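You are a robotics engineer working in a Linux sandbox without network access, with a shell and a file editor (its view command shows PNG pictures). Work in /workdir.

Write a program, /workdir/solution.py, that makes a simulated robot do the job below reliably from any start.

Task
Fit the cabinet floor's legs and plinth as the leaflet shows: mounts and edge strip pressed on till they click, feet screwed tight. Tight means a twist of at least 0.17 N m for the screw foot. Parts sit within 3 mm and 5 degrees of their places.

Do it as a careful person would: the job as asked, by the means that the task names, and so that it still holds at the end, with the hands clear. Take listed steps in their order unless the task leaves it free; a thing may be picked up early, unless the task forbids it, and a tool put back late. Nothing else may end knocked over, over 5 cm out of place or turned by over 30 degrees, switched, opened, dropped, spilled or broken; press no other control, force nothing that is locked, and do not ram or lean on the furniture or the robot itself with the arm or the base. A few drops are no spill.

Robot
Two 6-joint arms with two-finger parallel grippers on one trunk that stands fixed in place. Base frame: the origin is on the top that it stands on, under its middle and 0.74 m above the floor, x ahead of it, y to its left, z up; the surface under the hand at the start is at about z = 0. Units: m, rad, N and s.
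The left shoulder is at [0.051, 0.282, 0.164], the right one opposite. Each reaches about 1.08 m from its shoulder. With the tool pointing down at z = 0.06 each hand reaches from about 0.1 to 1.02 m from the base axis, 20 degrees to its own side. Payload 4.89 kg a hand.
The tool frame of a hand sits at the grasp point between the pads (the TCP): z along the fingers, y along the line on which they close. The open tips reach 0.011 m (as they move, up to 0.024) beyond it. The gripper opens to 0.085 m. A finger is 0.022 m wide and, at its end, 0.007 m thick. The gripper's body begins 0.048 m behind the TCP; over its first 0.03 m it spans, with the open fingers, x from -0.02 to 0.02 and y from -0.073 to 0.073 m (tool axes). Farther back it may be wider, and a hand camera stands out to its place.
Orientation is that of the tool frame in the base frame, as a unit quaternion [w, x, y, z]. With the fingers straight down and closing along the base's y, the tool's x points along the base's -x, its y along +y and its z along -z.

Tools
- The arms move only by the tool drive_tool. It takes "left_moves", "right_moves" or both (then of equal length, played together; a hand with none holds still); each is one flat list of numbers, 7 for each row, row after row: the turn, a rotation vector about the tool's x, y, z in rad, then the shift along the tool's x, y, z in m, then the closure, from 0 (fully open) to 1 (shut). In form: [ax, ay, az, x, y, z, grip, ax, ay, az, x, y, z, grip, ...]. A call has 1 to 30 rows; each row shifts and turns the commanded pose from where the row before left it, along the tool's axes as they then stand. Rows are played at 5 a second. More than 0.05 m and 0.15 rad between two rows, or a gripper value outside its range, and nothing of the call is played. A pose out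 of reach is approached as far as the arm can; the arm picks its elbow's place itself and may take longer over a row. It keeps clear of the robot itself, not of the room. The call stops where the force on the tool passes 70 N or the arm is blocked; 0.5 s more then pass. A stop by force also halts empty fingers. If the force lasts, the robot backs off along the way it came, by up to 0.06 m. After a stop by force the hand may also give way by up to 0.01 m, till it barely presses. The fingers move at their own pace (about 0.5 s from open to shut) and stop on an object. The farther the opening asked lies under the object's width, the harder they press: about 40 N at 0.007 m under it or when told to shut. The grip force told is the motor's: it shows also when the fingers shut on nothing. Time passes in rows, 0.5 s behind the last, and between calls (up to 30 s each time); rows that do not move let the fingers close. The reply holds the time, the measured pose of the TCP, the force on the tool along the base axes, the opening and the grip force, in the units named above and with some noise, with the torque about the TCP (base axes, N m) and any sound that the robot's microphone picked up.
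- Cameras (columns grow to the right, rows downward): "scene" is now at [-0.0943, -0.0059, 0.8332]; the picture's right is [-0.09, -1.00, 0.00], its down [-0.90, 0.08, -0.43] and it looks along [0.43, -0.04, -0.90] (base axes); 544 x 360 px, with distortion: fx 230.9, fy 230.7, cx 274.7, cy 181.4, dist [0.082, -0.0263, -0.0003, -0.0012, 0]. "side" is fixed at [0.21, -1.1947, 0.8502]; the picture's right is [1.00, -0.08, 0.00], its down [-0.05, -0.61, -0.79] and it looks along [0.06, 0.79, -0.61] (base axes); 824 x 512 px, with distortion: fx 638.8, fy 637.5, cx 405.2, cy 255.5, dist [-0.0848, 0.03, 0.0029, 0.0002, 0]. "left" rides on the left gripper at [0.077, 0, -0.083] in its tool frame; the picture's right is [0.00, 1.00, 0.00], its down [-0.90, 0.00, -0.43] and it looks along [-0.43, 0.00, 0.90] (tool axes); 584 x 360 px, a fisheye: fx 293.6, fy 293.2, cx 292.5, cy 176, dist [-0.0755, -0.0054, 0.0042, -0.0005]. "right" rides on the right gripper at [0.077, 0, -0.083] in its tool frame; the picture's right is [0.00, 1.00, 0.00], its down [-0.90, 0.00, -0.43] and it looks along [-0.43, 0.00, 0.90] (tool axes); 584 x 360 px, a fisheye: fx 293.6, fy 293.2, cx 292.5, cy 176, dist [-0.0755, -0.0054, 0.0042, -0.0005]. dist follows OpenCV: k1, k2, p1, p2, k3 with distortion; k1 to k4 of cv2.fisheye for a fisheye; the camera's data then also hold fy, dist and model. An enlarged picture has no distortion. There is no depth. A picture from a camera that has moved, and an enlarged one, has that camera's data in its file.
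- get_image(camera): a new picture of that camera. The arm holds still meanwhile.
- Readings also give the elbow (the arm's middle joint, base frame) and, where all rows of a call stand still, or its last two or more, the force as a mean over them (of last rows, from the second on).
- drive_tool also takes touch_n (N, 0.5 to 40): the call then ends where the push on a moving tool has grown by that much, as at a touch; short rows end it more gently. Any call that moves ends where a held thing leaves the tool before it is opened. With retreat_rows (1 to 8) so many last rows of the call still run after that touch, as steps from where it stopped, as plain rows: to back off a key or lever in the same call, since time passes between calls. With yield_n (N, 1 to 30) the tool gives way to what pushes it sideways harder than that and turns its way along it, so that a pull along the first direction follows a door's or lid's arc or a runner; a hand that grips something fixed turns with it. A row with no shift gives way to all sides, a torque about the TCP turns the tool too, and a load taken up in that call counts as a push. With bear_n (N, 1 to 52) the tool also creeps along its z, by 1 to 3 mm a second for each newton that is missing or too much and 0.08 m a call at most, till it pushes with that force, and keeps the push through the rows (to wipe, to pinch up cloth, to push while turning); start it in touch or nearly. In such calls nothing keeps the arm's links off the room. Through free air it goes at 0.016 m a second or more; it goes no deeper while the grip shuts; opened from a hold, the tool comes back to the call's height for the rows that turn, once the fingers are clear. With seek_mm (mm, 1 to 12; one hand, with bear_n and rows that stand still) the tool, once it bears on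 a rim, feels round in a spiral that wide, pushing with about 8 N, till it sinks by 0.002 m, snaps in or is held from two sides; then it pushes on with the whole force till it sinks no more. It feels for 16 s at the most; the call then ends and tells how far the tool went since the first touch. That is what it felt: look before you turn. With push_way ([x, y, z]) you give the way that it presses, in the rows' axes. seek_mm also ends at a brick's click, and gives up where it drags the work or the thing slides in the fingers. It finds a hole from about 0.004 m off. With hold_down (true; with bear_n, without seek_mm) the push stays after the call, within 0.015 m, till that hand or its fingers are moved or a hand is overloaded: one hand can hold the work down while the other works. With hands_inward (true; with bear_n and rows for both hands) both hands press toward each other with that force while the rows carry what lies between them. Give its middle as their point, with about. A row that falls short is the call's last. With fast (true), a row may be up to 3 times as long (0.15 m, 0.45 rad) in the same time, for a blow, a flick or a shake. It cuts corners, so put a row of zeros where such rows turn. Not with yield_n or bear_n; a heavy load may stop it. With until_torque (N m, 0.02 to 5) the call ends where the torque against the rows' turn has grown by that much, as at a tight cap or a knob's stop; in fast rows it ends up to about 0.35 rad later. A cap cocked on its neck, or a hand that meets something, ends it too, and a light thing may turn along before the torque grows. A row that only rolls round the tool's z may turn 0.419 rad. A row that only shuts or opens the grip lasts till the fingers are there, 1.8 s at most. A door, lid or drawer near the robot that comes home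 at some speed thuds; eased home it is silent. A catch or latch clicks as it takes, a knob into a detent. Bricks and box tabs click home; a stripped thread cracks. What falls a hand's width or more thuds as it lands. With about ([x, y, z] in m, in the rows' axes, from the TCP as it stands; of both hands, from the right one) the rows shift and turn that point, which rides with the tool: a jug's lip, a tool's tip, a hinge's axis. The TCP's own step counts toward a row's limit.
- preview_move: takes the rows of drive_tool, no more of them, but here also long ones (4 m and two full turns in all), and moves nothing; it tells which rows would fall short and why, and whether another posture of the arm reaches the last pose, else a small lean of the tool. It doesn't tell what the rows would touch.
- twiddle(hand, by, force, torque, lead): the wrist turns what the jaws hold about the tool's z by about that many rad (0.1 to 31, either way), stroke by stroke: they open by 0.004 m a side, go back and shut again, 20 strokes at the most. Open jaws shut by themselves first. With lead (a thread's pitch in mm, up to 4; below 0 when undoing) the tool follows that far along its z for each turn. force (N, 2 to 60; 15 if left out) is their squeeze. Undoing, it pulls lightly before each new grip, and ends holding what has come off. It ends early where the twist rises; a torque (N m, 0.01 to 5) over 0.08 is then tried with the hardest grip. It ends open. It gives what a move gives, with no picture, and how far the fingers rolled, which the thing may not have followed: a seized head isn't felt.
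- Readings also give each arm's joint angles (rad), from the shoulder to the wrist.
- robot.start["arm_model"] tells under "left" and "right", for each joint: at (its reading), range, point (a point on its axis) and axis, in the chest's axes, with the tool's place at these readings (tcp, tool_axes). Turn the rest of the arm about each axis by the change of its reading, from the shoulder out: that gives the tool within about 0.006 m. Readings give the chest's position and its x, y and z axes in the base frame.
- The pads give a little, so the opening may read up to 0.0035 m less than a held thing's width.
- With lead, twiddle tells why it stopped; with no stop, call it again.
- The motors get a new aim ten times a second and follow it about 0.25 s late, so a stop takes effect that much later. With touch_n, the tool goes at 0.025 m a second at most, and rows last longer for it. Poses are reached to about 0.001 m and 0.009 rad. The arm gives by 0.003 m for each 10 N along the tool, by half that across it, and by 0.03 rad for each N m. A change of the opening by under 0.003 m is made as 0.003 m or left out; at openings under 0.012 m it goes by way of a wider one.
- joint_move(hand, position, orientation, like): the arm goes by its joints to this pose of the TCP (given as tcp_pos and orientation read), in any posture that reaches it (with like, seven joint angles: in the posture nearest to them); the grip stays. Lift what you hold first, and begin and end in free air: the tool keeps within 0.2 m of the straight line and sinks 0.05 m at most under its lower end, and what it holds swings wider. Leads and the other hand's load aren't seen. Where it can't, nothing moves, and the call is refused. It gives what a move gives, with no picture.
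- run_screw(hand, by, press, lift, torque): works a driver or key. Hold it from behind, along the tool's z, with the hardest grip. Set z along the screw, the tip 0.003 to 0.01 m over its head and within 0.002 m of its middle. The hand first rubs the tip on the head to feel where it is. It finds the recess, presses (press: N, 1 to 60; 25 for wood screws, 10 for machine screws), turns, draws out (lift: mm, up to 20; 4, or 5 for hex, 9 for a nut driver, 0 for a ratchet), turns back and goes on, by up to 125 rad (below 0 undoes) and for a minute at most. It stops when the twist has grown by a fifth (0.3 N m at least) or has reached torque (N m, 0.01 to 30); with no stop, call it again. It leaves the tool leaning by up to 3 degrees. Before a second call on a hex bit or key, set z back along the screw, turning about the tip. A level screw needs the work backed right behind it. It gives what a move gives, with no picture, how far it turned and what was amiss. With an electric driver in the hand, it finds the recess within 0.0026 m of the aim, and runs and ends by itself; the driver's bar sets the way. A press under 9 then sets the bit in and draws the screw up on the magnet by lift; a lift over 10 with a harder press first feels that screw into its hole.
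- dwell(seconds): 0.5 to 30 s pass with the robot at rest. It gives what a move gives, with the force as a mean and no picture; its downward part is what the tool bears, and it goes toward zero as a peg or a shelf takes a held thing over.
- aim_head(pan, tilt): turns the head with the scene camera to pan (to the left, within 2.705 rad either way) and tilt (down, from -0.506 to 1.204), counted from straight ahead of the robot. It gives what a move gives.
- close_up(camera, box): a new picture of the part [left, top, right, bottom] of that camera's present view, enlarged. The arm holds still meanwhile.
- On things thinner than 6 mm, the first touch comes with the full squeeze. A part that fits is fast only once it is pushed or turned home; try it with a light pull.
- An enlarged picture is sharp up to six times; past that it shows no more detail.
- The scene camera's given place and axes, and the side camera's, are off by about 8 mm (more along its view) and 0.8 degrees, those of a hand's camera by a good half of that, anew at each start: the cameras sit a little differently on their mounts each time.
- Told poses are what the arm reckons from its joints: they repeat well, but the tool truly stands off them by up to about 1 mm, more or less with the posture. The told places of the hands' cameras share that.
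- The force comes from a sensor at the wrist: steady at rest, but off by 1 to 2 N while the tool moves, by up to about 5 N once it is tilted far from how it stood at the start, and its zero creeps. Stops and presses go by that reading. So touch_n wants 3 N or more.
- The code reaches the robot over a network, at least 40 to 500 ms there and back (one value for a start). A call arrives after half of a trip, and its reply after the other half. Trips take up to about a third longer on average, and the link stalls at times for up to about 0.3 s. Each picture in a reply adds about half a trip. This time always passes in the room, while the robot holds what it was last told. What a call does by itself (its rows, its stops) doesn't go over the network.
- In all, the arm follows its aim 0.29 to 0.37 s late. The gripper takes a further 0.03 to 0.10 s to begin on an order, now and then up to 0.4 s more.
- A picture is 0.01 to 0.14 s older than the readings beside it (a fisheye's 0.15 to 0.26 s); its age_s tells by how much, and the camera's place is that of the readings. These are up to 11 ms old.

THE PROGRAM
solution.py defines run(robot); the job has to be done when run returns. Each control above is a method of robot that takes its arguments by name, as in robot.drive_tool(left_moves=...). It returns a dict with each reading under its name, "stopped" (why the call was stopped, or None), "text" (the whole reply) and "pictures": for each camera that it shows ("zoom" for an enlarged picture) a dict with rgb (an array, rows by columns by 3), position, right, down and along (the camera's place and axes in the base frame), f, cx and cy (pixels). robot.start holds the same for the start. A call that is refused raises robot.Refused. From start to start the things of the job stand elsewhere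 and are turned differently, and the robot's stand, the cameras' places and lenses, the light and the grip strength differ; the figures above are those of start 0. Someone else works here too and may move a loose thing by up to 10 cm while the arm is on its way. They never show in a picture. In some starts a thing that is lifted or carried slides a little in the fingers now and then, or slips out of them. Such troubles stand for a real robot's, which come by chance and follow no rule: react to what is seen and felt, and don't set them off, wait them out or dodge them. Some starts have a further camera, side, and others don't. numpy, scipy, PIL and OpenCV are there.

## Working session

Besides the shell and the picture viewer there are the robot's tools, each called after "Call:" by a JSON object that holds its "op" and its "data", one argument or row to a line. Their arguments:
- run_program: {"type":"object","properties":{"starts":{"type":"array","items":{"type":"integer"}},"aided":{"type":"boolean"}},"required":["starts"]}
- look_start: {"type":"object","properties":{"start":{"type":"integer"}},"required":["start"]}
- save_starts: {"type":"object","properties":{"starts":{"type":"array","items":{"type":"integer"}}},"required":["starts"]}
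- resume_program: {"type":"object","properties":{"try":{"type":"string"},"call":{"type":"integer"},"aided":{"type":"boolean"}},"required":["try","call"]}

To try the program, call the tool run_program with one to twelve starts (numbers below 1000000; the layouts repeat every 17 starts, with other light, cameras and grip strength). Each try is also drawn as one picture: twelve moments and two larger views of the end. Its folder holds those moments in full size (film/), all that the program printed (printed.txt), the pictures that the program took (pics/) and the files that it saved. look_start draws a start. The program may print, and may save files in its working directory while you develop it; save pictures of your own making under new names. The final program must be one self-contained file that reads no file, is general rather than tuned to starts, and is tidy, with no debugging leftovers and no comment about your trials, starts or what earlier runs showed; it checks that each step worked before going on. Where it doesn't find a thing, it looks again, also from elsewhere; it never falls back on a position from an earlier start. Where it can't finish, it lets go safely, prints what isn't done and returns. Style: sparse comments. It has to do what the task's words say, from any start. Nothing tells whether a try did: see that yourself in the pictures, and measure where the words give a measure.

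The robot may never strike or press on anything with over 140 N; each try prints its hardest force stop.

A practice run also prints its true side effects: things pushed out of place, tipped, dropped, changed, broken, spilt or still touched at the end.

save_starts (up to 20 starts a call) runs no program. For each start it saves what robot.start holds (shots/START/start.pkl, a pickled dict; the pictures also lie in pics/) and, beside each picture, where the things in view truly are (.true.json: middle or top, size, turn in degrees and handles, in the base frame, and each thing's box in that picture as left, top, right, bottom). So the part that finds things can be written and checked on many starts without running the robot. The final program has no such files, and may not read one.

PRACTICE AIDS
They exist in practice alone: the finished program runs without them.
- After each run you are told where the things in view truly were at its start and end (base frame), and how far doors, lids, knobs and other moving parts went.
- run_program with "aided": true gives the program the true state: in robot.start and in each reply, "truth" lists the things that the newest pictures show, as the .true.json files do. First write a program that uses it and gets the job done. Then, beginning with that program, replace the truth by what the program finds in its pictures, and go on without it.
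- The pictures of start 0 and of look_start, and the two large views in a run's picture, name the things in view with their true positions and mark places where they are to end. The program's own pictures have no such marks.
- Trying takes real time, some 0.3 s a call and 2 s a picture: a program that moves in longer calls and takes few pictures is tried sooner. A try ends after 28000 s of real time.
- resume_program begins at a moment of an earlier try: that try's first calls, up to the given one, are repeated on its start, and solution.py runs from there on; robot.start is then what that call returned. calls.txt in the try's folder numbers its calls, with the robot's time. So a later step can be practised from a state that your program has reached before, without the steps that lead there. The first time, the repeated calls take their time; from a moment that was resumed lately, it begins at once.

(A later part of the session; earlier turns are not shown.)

```bash
cd /workdir && wc -l src/*.py && tail -60 runs/058_start131/log.txt
```

```text
    89 src/a_geom.py
    77 src/b_solid.py
   190 src/c_arm.py
    97 src/d_kit.py
   111 src/e_view.py
   110 src/f_fit.py
   286 src/g_find.py
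   261 src/h_robot.py
   147 src/i_survey.py
   225 src/j_plan.py
   209 src/k_carry.py
   564 src/l_job.py
  2366 total
  783 #410 next_move left foot (145.3,521.5,27.2) cost 3.7 w51 lean 43,43 FINAL to (277.1,256.3,53.3) [2.5s]
  794 #414 look (145.3,521.5,27.2) True 
  794 #414 review foot False err (-34.7,-61.5,-0.8) yaw 0.0 tilt 0.3/0 z [0. 0. 1.] 
  794 #414 inspect SETBACK a foot is not where it was
  794 #414 take SETBACK a foot is not where it was
  796 #416 look (160.0,560.0,20.0) True 
  796 #416 search foot True 
  796 #416 next_move left foot (179.3,583.9,27.6) cost 1.8 w51 lean 15,15 FINAL to (277.1,256.3,53.3) 
  802 #418 take SETBACK the left arm found no free way
  808 #420 look (340.3,360.8,45.5) True 
  810 #422 look (340.3,360.8,45.5) True 
  813 #424 look (340.3,360.8,45.5) True 
  813 #424 review board True err (-0.5,0.0,-0.7) yaw 0.1 tilt 0.1/0 z [0. 0. 1.] 
  813 #424 next_move left foot (179.3,583.9,27.6) cost 1.9 w51 lean 15,15 FINAL to (277.1,256.3,53.3) 
  820 #425 take SETBACK the left arm found no free way
  826 #427 look (339.5,360.0,46.3) True 
  828 #429 look (339.5,360.0,46.3) True 
  832 #431 look (339.5,360.0,46.3) True 
  832 #431 review board True err (-0.6,-0.0,-0.5) yaw 0.1 tilt 0.2/0 z [-0.  0.  1.] 
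  832 #431 next_move left foot (179.3,583.9,27.6) cost 2.0 w51 lean 15,15 FINAL to (277.1,256.3,53.3) 
  838 #432 take SETBACK the left arm found no free way
  844 #434 look (339.4,360.0,46.5) True 
  847 #436 look (339.4,360.0,46.5) True 
  850 #438 look (339.4,360.0,46.5) True 
  850 #438 review board True err (-0.6,0.2,-0.4) yaw 0.0 tilt 0.2/0 z [-0.  0.  1.] 
  850 #438 next_move left foot (179.3,583.9,27.6) cost 2.2 w51 lean 28,28 FINAL to (277.1,256.3,53.3) 
  857 #439 take SETBACK the left arm found no free way
  862 #441 look (339.4,360.2,46.6) True 
  865 #443 look (339.4,360.2,46.6) True 
  868 #445 look (339.4,360.2,46.6) True 
  868 #445 review board True err (-0.1,0.0,-0.7) yaw 0.1 tilt 0.3/0 z [-0.  0.  1.] 
  868 #445 next_move left foot (179.3,583.9,27.6) cost 3.2 w51 lean 50,50 FINAL to (277.1,256.3,53.3) 
  875 #446 take SETBACK the left arm found no free way
  881 #448 look (339.9,360.0,46.3) True 
  883 #450 look (339.9,360.0,46.3) True 
  886 #452 look (339.9,360.0,46.3) True 
  886 #452 review board True err (-0.4,-0.1,-0.7) yaw 0.2 tilt 0.3/0 z [0. 0. 1.] 
  886 #452 next_move left foot (179.3,583.9,27.6) cost 3.2 w51 lean 50,50 FINAL to (277.1,256.3,53.3) 
  894 #453 take SETBACK the left arm found no free way
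  900 #455 look (339.6,359.9,46.3) True 
  902 #457 look (339.6,359.9,46.3) True 
  906 #459 look (339.6,359.9,46.3) True 
  906 #459 review board True err (-0.4,0.1,-0.6) yaw 0.0 tilt 0.2/0 z [0. 0. 1.] 
  906 #459 next_move left foot (179.3,583.9,27.6) cost 3.4 w51 lean 15,15 FINAL to (277.1,256.3,53.3) 
  913 #460 take SETBACK the left arm found no free way
  920 #462 look (339.6,360.1,46.4) True 
  922 #464 look (339.6,360.1,46.4) True 
  925 #466 look (339.6,360.1,46.4) True 
  925 #466 review board True err (-0.1,0.3,-0.6) yaw 0.0 tilt 0.2/0 z [0. 0. 1.] 
  925 #466 next_move left foot (179.3,583.9,27.6) cost 3.4 w51 lean 15,15 FINAL to (277.1,256.3,53.3) 
  933 #467 take SETBACK the left arm found no free way
  939 #469 look (339.9,360.3,46.4) True 
  942 #471 look (339.9,360.3,46.4) True 
  945 #473 look (339.9,360.3,46.4) True 
  945 #473 review board True err (-0.4,0.2,-0.4) yaw 0.1 tilt 0.1/0 z [-0.  0.  1.] 
  945 #473 next_move left foot (179.3,583.9,27.6) cost 3.5 w51 lean 15,15 FINAL to (277.1,256.3,53.3) [4.2s]
  957 #474 take SETBACK the left arm found no free way
  957 #474 fill ======== foot False loose 0 [74.2s]
  957 #474 finish loose 0 
  957 #474 cpu 150.55889129
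```

```bash
cd /workdir && cat src/c_arm.py src/h_robot.py
```

```text
# ---------------------------------------------------------------- the arms

UPPER_ARM, FOREARM, SIDE_STEP, WRIST_LINK, TOOL_LENGTH = 0.425, 0.392, 0.134, 0.1, 0.242
FULL_GAP = 0.0852
CAMERA = pose(frame([-0.4297, 0, 0.903], np.array([-0.903, 0, -0.4297])), (0.077, 0, -0.083))


def tip_reach(gap):
    return 0.011 + math.sqrt(0.0575 ** 2 - (gap / 2 - 0.0057) ** 2) - 0.044


def hand_balls(gap):
    """Rows of x, y, z, radius and spare margin in the tool frame."""
    h, tip, swing = gap / 2, tip_reach(gap), 0.8 * (1 - gap / FULL_GAP)
    knuckle, heel = np.array([h + 0.0075, tip - 0.0445]), np.array([h + 0.0255, tip - 0.051])
    crank = np.array([0.0306, -0.0835]) + 0.0321 * heading(swing - 0.19)[:2]
    finger = [(x, h + 0.004, tip - z, 0.004, 0) for x in (-0.007, 0, 0.007) for z in np.arange(0.004, 0.036, 0.0075)]
    finger += [(x, h + y, tip - 0.001, 0.001, 0) for x in (-0.01, 0.01) for y in (0.001, 0.006)]
    finger += [(x, h + 0.008, tip - z, 0.005, 0) for x in (-0.004, 0.004) for z in (0.014, 0.024, 0.033)]
    finger += [(x, *knuckle, 0.008, 0.001) for x in (-0.0115, 0, 0.0115)]
    finger += [(x, *(knuckle + heel) / 2, 0.007, 0.001) for x in (-0.007, 0.007)]
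    finger += [(x, *heel + t * (crank - heel), 0.008, 0.002) for x in (-0.007, 0.007) for t in (0, 0.33, 0.67, 1)]
    finger += [(x, *knuckle + t * ((0.0132, -0.0775) - knuckle), 0.007, 0.001) for x in (-0.0125, 0.0125)
               for t in (0.25, 0.5)]
    finger += [(0, 0.022, -0.073, 0.022, 0.002), (-0.038, 0.01, -0.087, 0.018, 0.005),
               (-0.038, 0.01, -0.103, 0.018, 0.005)]
    body = [(0, 0, -0.07, 0.022, 0.002), (0, 0, -0.105, 0.04, 0.005), (0, 0, -0.14, 0.043, 0.005),
            (0.083, 0, -0.095, 0.022, 0.005), (0.052, 0, -0.108, 0.012, 0.005)]
    return np.vstack([finger, np.multiply(finger, (1, -1, 1, 1, 1)), body])


ROUGH_HAND = np.array([(0, 0, -0.14, 0.043), (0, 0, -0.1, 0.045), (0.083, 0, -0.095, 0.024), (-0.038, 0, -0.095, 0.026)]
                      + [(0, s * y, z, r) for s in (-1, 1)
                         for y, z, r in ((0.05, -0.08, 0.025), (0.045, -0.045, 0.03), (0.028, 0.0, 0.03))])


class Arm:
    """Kinematics in the elbow-up, wrist-out posture; q holds the six moving joints."""

    def __init__(self, side, start):
        model = start["arm_model"][side]
        self.sign = 1 if side == "left" else -1
        self.shoulder = np.add(start["chest position"], model["point"][0])
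        self.low, self.high = np.delete(np.array(model["range"]), 2, 0).T + [[0.09], [-0.09]]
        self.low[2], self.low[4], self.high[4] = 0.3, 0.35, math.pi - 0.35
        self.widest = self.low[0]

    def links(self, q):
        """The tool poses and, from the base outward, the links as (one end, other end, radius)."""
        q = np.atleast_2d(q)
        out = np.column_stack([np.cos(q[:, 0]), -self.sign * np.sin(q[:, 0]), np.zeros(len(q))])
        inner = -self.sign * np.cross(Z, out)
        tipped = lambda a: np.sin(a)[:, None] * out + np.cos(a)[:, None] * Z
        pitch = q[:, 1] + q[:, 2] - q[:, 3]
        shoulder = self.shoulder + 0 * out
        elbow = shoulder + UPPER_ARM * tipped(q[:, 1])
        wrist = elbow + FOREARM * tipped(q[:, 1] + q[:, 2])
        link = tipped(pitch + math.pi / 2)
        hub = wrist + SIDE_STEP * inner + WRIST_LINK * link
        z = np.cos(q[:, 4:5]) * inner - np.sin(q[:, 4:5]) * tipped(pitch)
        x = self.sign * np.sin(q[:, 5:6]) * np.cross(z, link) - np.cos(q[:, 5:6]) * link
        T = np.tile(np.eye(4), (len(q), 1, 1))
        T[:, :3] = np.stack([x, np.cross(z, x), z, hub + TOOL_LENGTH * z], -1)
        upper, fore = 0.138 * inner, 0.007 * inner
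        return T, [(shoulder + upper, shoulder + upper + 0.14 * (elbow - shoulder), 0.087),
                   (shoulder - 0.13 * Z, shoulder + 0.012 * Z, 0.072),
                   (shoulder + upper, elbow + upper, 0.052),
                   (elbow + fore, elbow + upper, 0.085),
                   (elbow + fore, wrist + fore, 0.045),
                   (wrist + fore, wrist + fore + 0.1 * (elbow - wrist), 0.068),
                   (wrist + 0.05 * inner, wrist + SIDE_STEP * inner, 0.045),
                   (hub - 0.11 * link, hub + 0.005 * link, 0.043),
                   (hub - 0.026 * z, hub + 0.08 * z, 0.043)]

    def tool(self, q):
        return self.links(q)[0][0]

    def solve(self, T):
        """Joint angles for tool poses; NaN where they are out of reach."""
        T = np.reshape(T, (-1, 4, 4))
        x, z = T[:, :3, 0], T[:, :3, 2]
        hub = T[:, :3, 3] - TOOL_LENGTH * z - self.shoulder
        dot = lambda a, b: (a * b).sum(1)
        with np.errstate(invalid="ignore"):
            away = np.hypot(hub[:, 0], hub[:, 1])
            turn = wrap(np.arctan2(hub[:, 1], hub[:, 0]) + self.sign * np.arcsin(SIDE_STEP / away))
            out = np.column_stack([np.cos(turn), np.sin(turn), np.zeros(len(T))])
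            swing = np.arccos(np.clip(dot(z, -self.sign * np.cross(Z, out)), -1, 1))
            pitch = np.arctan2(-dot(z, out), -z[:, 2])
            r, h = dot(hub, out) - WRIST_LINK * np.cos(pitch), hub[:, 2] + WRIST_LINK * np.sin(pitch)
            bend = np.arccos((r * r + h * h - UPPER_ARM ** 2 - FOREARM ** 2) / (2 * UPPER_ARM * FOREARM))
            lift = np.arctan2(r, h) - np.arctan2(FOREARM * np.sin(bend), UPPER_ARM + FOREARM * np.cos(bend))
            link = np.cos(pitch)[:, None] * out - np.sin(pitch)[:, None] * Z
            roll = np.arctan2(self.sign * dot(x, np.cross(z, link)), -dot(x, link))
            q = np.column_stack([-self.sign * turn, lift, bend, lift + bend - pitch, swing, roll])
            q[~((q >= self.low) & (q <= self.high)).all(1) | (away < 0.16)] = np.nan
        return q

    def body(self, q, hand=True):
        T, links = self.links(q)
        solids = [capsule(a[0], b[0], r) for a, b, r in links]
        solids.append(cylinder(0.077, (0, 0.1), *self.shoulder[:2]))
        if hand:
            solids += [Solid(T[0] @ shift(*b[:3]), (0, 0, 0), grow=b[3]) for b in ROUGH_HAND]
        return solids

    def clearance(self, q, solids, balls, most=0.03):
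        """Least free distance of arm and hand from the solids and from the arm itself, per posture."""
        q = np.reshape(q, (-1, 6))
        out = np.full(len(q), -1.0)
        ok = np.flatnonzero(~np.isnan(q).any(1))
        if not len(ok):
            return out
        T, links = self.links(q[ok])
        place = lambda b: b[:, :3] @ T[:, :3, :3].transpose(0, 2, 1) + T[:, None, :3, 3]
        beads = [a[:, None] + (b - a)[:, None] * np.linspace(first, 1, n)[:, None]
                 for (a, b, _), first, n in zip(links, (0, 0, 0.3, 0, 0, 0, 0, 0, 0), (3, 0, 6, 3, 9, 2, 3, 4, 4))]
        sizes = [np.full(b.shape[1], link[2]) for b, link in zip(beads, links)]
        free = np.minimum(gaps(solids, place(balls), balls[:, 3] + balls[:, 4], most).min(1),
                          gaps(solids, np.hstack(beads[1:]), np.hstack(sizes[1:]) + 0.008, most).min(1))
        hub = T[:, :2, 3] - TOOL_LENGTH * T[:, :2, 2] - self.shoulder[:2]
        musts = [gaps(solids, beads[0], sizes[0], 0.01).min(1) - 0.003,
                 hub[:, 0] * np.cos(q[ok, 0]) - self.sign * hub[:, 1] * np.sin(q[ok, 0]) - 0.07]
        rough = balls[(balls[:, 3] > 0.0075) | (balls[:, 3] < 0.002)]
        pts, radii = np.hstack([place(rough)] + beads[5:]), np.hstack([rough[:, 3]] + sizes[5:])
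        for k, (a, b, r) in enumerate(links[:6]):
            n = len(radii) if k < 3 else len(rough)
            rel, along = pts[:, :n] - a[:, None], (b - a)[:, None]
            rel -= np.clip(rel @ along.transpose(0, 2, 1) / (along * along).sum(-1, keepdims=True), 0, 1) * along
            musts.append((np.sqrt(np.einsum("ijk,ijk->ij", rel, rel)) - radii[:n]).min(1) - r - 0.006)
        out[ok] = np.minimum(free, np.where(np.min(musts, 0) > 0, most, np.min(musts, 0)))
        return out

    def route(self, a, b, solids, balls, margin=0.02):
        """A list of postures from a to b whose straight joins are free, or None."""
        weight = np.array([1, 1, 0.8, 0.4, 0.4, 0.2])
        length = lambda p, q: np.linalg.norm((q - p) * weight, axis=-1)
        ends = np.minimum(self.clearance([a, b], solids, balls) - 0.003, margin)

        def free_part(p, q):
            way = p + (q - p) * np.linspace(0, 1, 2 + int(length(p, q) / 0.025))[1:, None]
            need = np.minimum(margin, np.minimum(ends[0] + 0.04 * length(a, way), ends[1] + 0.04 * length(b, way)))
            hit = np.flatnonzero(self.clearance(way, solids, balls) < need)
            return way[:hit[0] if len(hit) else None], not len(hit)

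        if free_part(a, b)[1]:
            return [a, b]
        rng = np.random.default_rng(0)
        trees = [[(a, None)], [(b, None)]]

        def grow(tree, aim):
            node = min(tree, key=lambda n: length(n[0], aim))
            way, whole = free_part(node[0], aim)
            if whole or len(way) > 3:
                tree.append((way[-1 if whole else -2], node))
            return whole

        def branch(node):
            return [node[0]] + branch(node[1]) if node else []

        for n in range(240):
            near = (a, b)[n % 2] + (b - a) * (0.5 - n % 2) * rng.uniform(0, 2) * (n > 5)
            aim = self.solve(moved(self.tool(near), Z * rng.uniform(0.05, 0.3)))[0]
            if n > 20 or np.isnan(aim[0]):
                aim = np.where(np.isnan(aim), near, aim) + rng.normal(size=6) * min(0.6, n / 100) / np.sqrt(weight)
            grow(trees[n % 2], np.clip(aim, self.low, self.high))
            if grow(trees[1 - n % 2], trees[n % 2][-1][0]):
                break
        else:
            return None
        path = branch(trees[0][-1])[::-1] + branch(trees[1][-1])[1:]
        for _ in range(25):
            i, j = sorted(rng.integers(0, len(path) - 1, 2))
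            p, q = (path[k] + (path[k + 1] - path[k]) * rng.random() ** power for k, power in ((i, 2), (j, 0.5)))
            if i < j and free_part(p, q)[1]:
                path = path[:i + 1] + [p, q] + path[j + 1:]
        return path

    def trace(self, path, step=0.047, turn=0.14):
        """Tool poses, one a row, along a list of postures."""
        fine = np.vstack([p + (q - p) * np.linspace(0, 1, 2 + int(np.abs(q - p).max() / 0.01))[1:, None]
                          for p, q in zip([path[0]] + path, path)])
        T = self.links(fine)[0]
        moves = np.linalg.norm(np.diff(T[:, :3, 3], axis=0), axis=1) / step
        turns = np.arccos(np.clip(((T[1:, :3, :3] * T[:-1, :3, :3]).sum((1, 2)) - 1) / 2, -1, 1)) / turn
        used = np.r_[0, np.cumsum(np.max([moves, turns, np.abs(np.diff(fine, axis=0)).max(1) / 0.22], 0) + 1e-9)]
        marks = np.linspace(0, used[-1], 2 + int(used[-1]))[1:]
        return list(self.links(np.column_stack([np.interp(marks, used, c) for c in fine.T]))[0])


# ---------------------------------------------------------------- moving the hands

class Setback(Exception):
    """A step went wrong; the job can go on after a fresh look."""


class NoWay(Setback):
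    pass


GIVE = np.array([0.00015, 0.00015, 0.0003])
POST = [capsule((0, 0, 0), (-0.1, 0, 0.85), 0.048), capsule((0, 0, 0), (0, 0, 0.06), 0.058)]
ROOM = POST + [box(3, 3, (-1, 0)), box((-1, -0.38), 3, (0, 2))]


class Hand(Arm):
    def __init__(self, side, robot, state):
        super().__init__(side, state)
        self.side, self.robot, self.state = side, robot, state
        self.eye, self.opening = Eye(), FULL_GAP
        self.load = self.hold = self.origin = self.other = self.aim = self.exit = None
        self.tare, self.failures = np.zeros((2, 3)), []

    def reading(self, name):
        return np.array(self.state[f"{self.side}_{name}"], float)

    @property
    def T(self):
        return pose(Rotation.from_quat(np.roll(self.reading("orientation"), -1)).as_matrix(), self.reading("tcp_pos"))

    @property
    def q(self):
        return np.delete(self.reading("joint angles"), 2)

    @property
    def gap(self):
        return float(self.reading("finger_gap"))

    def balls(self):
        if self.load:
            return np.vstack([hand_balls(self.gap), self.load.kind.balls(self.hold)])
        return hand_balls(self.opening)

    def effort(self, q):
        return np.abs((q - self.q) * (1, 1, 0.8, 0.6, 0.6, 0.5)).sum(-1)

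    def occupied(self, q):
        """The solids of the arm and of what it holds."""
        return self.body(q) + ([s.at(self.tool(q) @ self.hold) for s in self.load.kind.solids] if self.load else [])

    def base(self):
        return [capsule(self.shoulder * (1, 1, 0.1), self.shoulder + 0.012 * Z, 0.076)]

    def listen(self, reply):
        """Counts the sounds of push fits: a part snaps or clicks as it takes and pops as it comes loose."""
        words = re.findall(r"[a-z]+", str(reply.get("heard") or ""))
        self.state["snaps"] += words.count("snap") + words.count("click")
        self.state["pops"] += words.count("pop")
        return reply

    def rows(self, steps, **options):
        """Plays turns and shifts in the tool's axes; returns why they were cut short, if they were."""
        grip = float(np.clip(1 - self.opening / FULL_GAP, 0, 1))
        for first in range(0, len(steps), 30):
            moves = [float(v) for step in steps[first:first + 30] for v in (*step, grip)]
            reply = self.listen(self.robot.drive_tool(**{self.side + "_moves": moves}, **options))
            self.state.update(reply)
            if self.load:
                self.load.T = self.T @ self.hold
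            if reply["stopped"]:
                return reply["stopped"]
        return None

    def play(self, poses, rest=0, **options):
        steps = [inv(a) @ b for a, b in zip([self.T] + poses, poses)]
        return self.rows([(*rotvec(s[:3, :3]), *s[:3, 3]) for s in steps] + [np.zeros(6)] * rest, **options)

    def follow(self, poses, rest=2):
        stopped = self.play(poses, rest)
        if stopped:
            raise Setback(f"the {self.side} arm was held up ({stopped})")

    def sweep(self, poses):
        """Follows a way through free air, and goes back a little if the arm runs into something after all."""
        way = [self.T] + poses
        try:
            self.follow(poses)
        except Setback:
            if not (self.load and self.dropped()):
                reached = np.argmin([sum(apart(self.T, T)) for T in way])
                self.play(line(self.T, way[max(reached - 2, 0)]))
            raise

    def move(self, T, step=0.03, rest=2):
        self.follow(line(self.T, T, step, 0.12), rest)

    def feel(self, T, force=5, step=0.004):
        """Goes straight toward a pose and tells whether something was touched on the way."""
        return bool(self.play(line(self.T, T, step, 0.05), touch_n=force))

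    def roll(self, angle, step=0.41, rest=0, **options):
        n = math.ceil(abs(angle) / step)
        return self.rows([(0, 0, angle / max(n, 1), 0, 0, 0)] * n + [np.zeros(6)] * rest, **options)

    def grip(self, opening, rows=1):
        self.opening = min(opening, FULL_GAP)
        self.rows([np.zeros(6)] * rows)

    def leave(self):
        """Backs out of a tight place."""
        way_out, self.exit = self.exit, None
        self.follow(line(self.T, way_out, 0.02, 0.12))

    def dropped(self):
        return self.gap < self.opening + 0.002

    def push(self):
        """The force on the tool, in its own axes."""
        return self.T[:3, :3].T @ (self.reading("force") - self.tare[0])

    def press(self, force, way, rows=5, **options):
        return self.rows([np.zeros(6)] * rows, bear_n=force, push_way=(self.T[:3, :3].T @ way).tolist(), **options)

    def zero(self):
        self.tare = np.array([self.reading("force"), self.reading("torque")])

    def twist(self):
        """The torque against a roll of the tool."""
        return (self.tare[1] - self.reading("torque")) @ self.T[:3, 2]

    def relax(self):
        """Takes back the arm's spring, so that the hand stays where it is but no longer pushes."""
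        for _ in range(3):
            if np.linalg.norm(self.push()) < 3:
                break
            self.rows([(0, 0, 0, *self.push() * GIVE / 2)] * 2 + [np.zeros(6)] * 2)

    def shape(self, own):
        """Capsules that cover the arm in a picture, its own camera's or the other's."""
        T, links = self.links(self.q)
        balls = [b for b in hand_balls(self.gap) if b[0] < 0.04 or not own] if own or self.load else ROUGH_HAND
        return ([capsule(a[0], b[0], 0.85 * r) for a, b, r in links[:6 if own else None]]
                + [capsule(self.shoulder * (1, 1, 0.05), self.shoulder, 0.07)]
                + [Solid(self.T @ shift(*b[:3]), (0, 0, 0), grow=b[3]) for b in balls])

    def picture(self):
        picture = self.listen(self.robot.get_image(camera=self.side))["pictures"][self.side]
        return View(picture, self.T @ CAMERA, self.eye, POST + self.shape(True) + self.other.shape(False))


def look_turns():
    around = np.arange(8) * math.pi / 4
    ways = [-Z] + [math.sin(lean) * heading(a) - math.cos(lean) * Z for lean in (0.42, 0.8) for a in around]
    return np.array([frame(way, np.cross(way, X + 0.1 * Y)) @ rot(Z * a) for way in ways for a in around])


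LOOK_TURNS = look_turns()


class Rig:
    """Both arms among the things on the bench."""

    def __init__(self, robot):
        self.state = dict(robot.start, snaps=0, pops=0)
        self.hands = [Hand(side, robot, self.state) for side in ("left", "right")]
        self.hands[0].other, self.hands[1].other = self.hands[::-1]
        self.things, self.fixtures, self.views, self.homes = [], [], [], {}

    def solids(self, hand, but=()):
        things = [t for t in self.things if t not in but and t is not hand.load]
        return ROOM + self.fixtures + hand.other.base() + [s for t in things for s in t.solids()]

    def blockers(self, but=()):
        return [s for t in self.things if t not in but for s in t.solids()]

    def drive(self, hand, q):
        if np.abs(q - hand.q).max() < 0.01:
            return True
        path = hand.route(hand.q, q, self.solids(hand) + hand.other.occupied(hand.other.q), hand.balls())
        if path:
            hand.sweep(hand.trace(path))
        return bool(path)

    def park(self, hand, taken=()):
        """Folds an arm up, clear of the solids that are given."""
        parks = np.array([(turn, lift, bend, lift + bend, math.pi / 2, np.clip(hand.q[5], -1.6, 1.6))
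                          for lift, bend in ((-0.7, 1.75), (-0.3, 1.5)) for turn in np.arange(-1.8, 1.7, 0.3)])
        solids = self.solids(hand)
        room = hand.clearance(parks, solids + list(taken) + hand.other.occupied(hand.other.q), hand.balls())
        parks = parks[(room > 0.025) & (parks[:, 0] >= hand.low[0])]
        effort = np.abs(parks[:, 0] - hand.q[0]) + 0.7 * np.abs(parks[:, 0] + 0.5) + parks[:, 1]
        sweeps = hand.q + (parks[:, None] - hand.q) * np.linspace(0.2, 1, 9)[:, None]
        sweeps[..., 1:] = parks[:, None, 1:]
        blocked = hand.clearance(sweeps.reshape(-1, 6), solids, hand.balls()).reshape(-1, 9).min(1) < 0
        return any(self.drive(hand, parks[k]) for k in np.argsort(effort + 10 * blocked)[:4])

    def make_room(self, hand, postures, may_stay=True):
        """Gets the other arm clear of these postures."""
        other, taken = hand.other, [s for q in postures for s in hand.occupied(q)]
        if other.load:
            return hand.clearance(postures, other.occupied(other.q), hand.balls()).min() > 0.02
        return may_stay and other.clearance(other.q, taken, other.balls())[0] > 0.025 or self.park(other, taken)

    def travel(self, hand, q, later=()):
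        needed = [q, *later]
        for second_try in False, True:
            if second_try and not self.park(hand):
                break
            between = [hand.q + (q - hand.q) * t for t in (0.3, 0.5, 0.7)]
            if self.make_room(hand, needed + between) or self.make_room(hand, needed):
                if self.drive(hand, q) or self.make_room(hand, needed, False) and self.drive(hand, q):
                    return
        raise NoWay(f"the {hand.side} arm found no free way")

    def vantages(self, hand, point, distance, solids, turns=LOOK_TURNS, lowest=0.55):
        """Free postures whose camera faces a point, with the camera's direction from the point."""
        T = np.tile(np.eye(4), (len(turns), 1, 1))
        back = -turns @ CAMERA[:3, 2]
        T[:, :3, :3], T[:, :3, 3] = turns, point + distance * back - turns @ CAMERA[:3, 3]
        q = hand.solve(T)
        free = (hand.clearance(q, solids, hand.balls()) > 0.018) & (back[:, 2] > lowest)
        return q[free], back[free]

    def look(self, point, distance, hands=None, unlike=(), but=(), turns=LOOK_TURNS):
        """A picture of a point from the handiest free place, if possible not from where other views were taken."""
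        options = []
        for hand in hands or self.hands:
            solids = self.solids(hand) + (hand.other.occupied(hand.other.q) if hand.other.load else [])
            for far in distance, distance + 0.08:
                for q, back in zip(*self.vantages(hand, point, far, solids, turns)):
                    near = min([angle_between(back, v.T[:3, 3] - point) for v in unlike], default=1)
                    cost = hand.effort(q) + 8 * (far - distance) + 8 * max(0.6 - near, 0) + 3 * (1 - back[2])
                    options.append((cost, hand, q))
        tries = 0
        for _, hand, q in sorted(options, key=lambda o: o[0]):
            around = point + ring(0.02, 0.015, 4)
            camera = (hand.tool(q) @ CAMERA)[:3, 3]
            screens = self.solids(hand, but) + hand.body(q, False)[:6]
            screens += hand.other.body(hand.other.q) if hand.other.load else []
            if hidden(around, camera, screens).sum() > 1:
                continue
            try:
                self.travel(hand, q)
                return self.note(hand.picture())
            except NoWay:
                tries += 1
                if tries > 2:
                    break
        return None

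    def go(self, hand, T, later=()):
        postures = hand.solve([T, *later])
        if np.isnan(postures).any():
            raise NoWay(f"a pose is out of the {hand.side} arm's reach")
        self.travel(hand, postures[0], postures[1:])

    def note(self, view):
        self.views.append(view)
        return view
```

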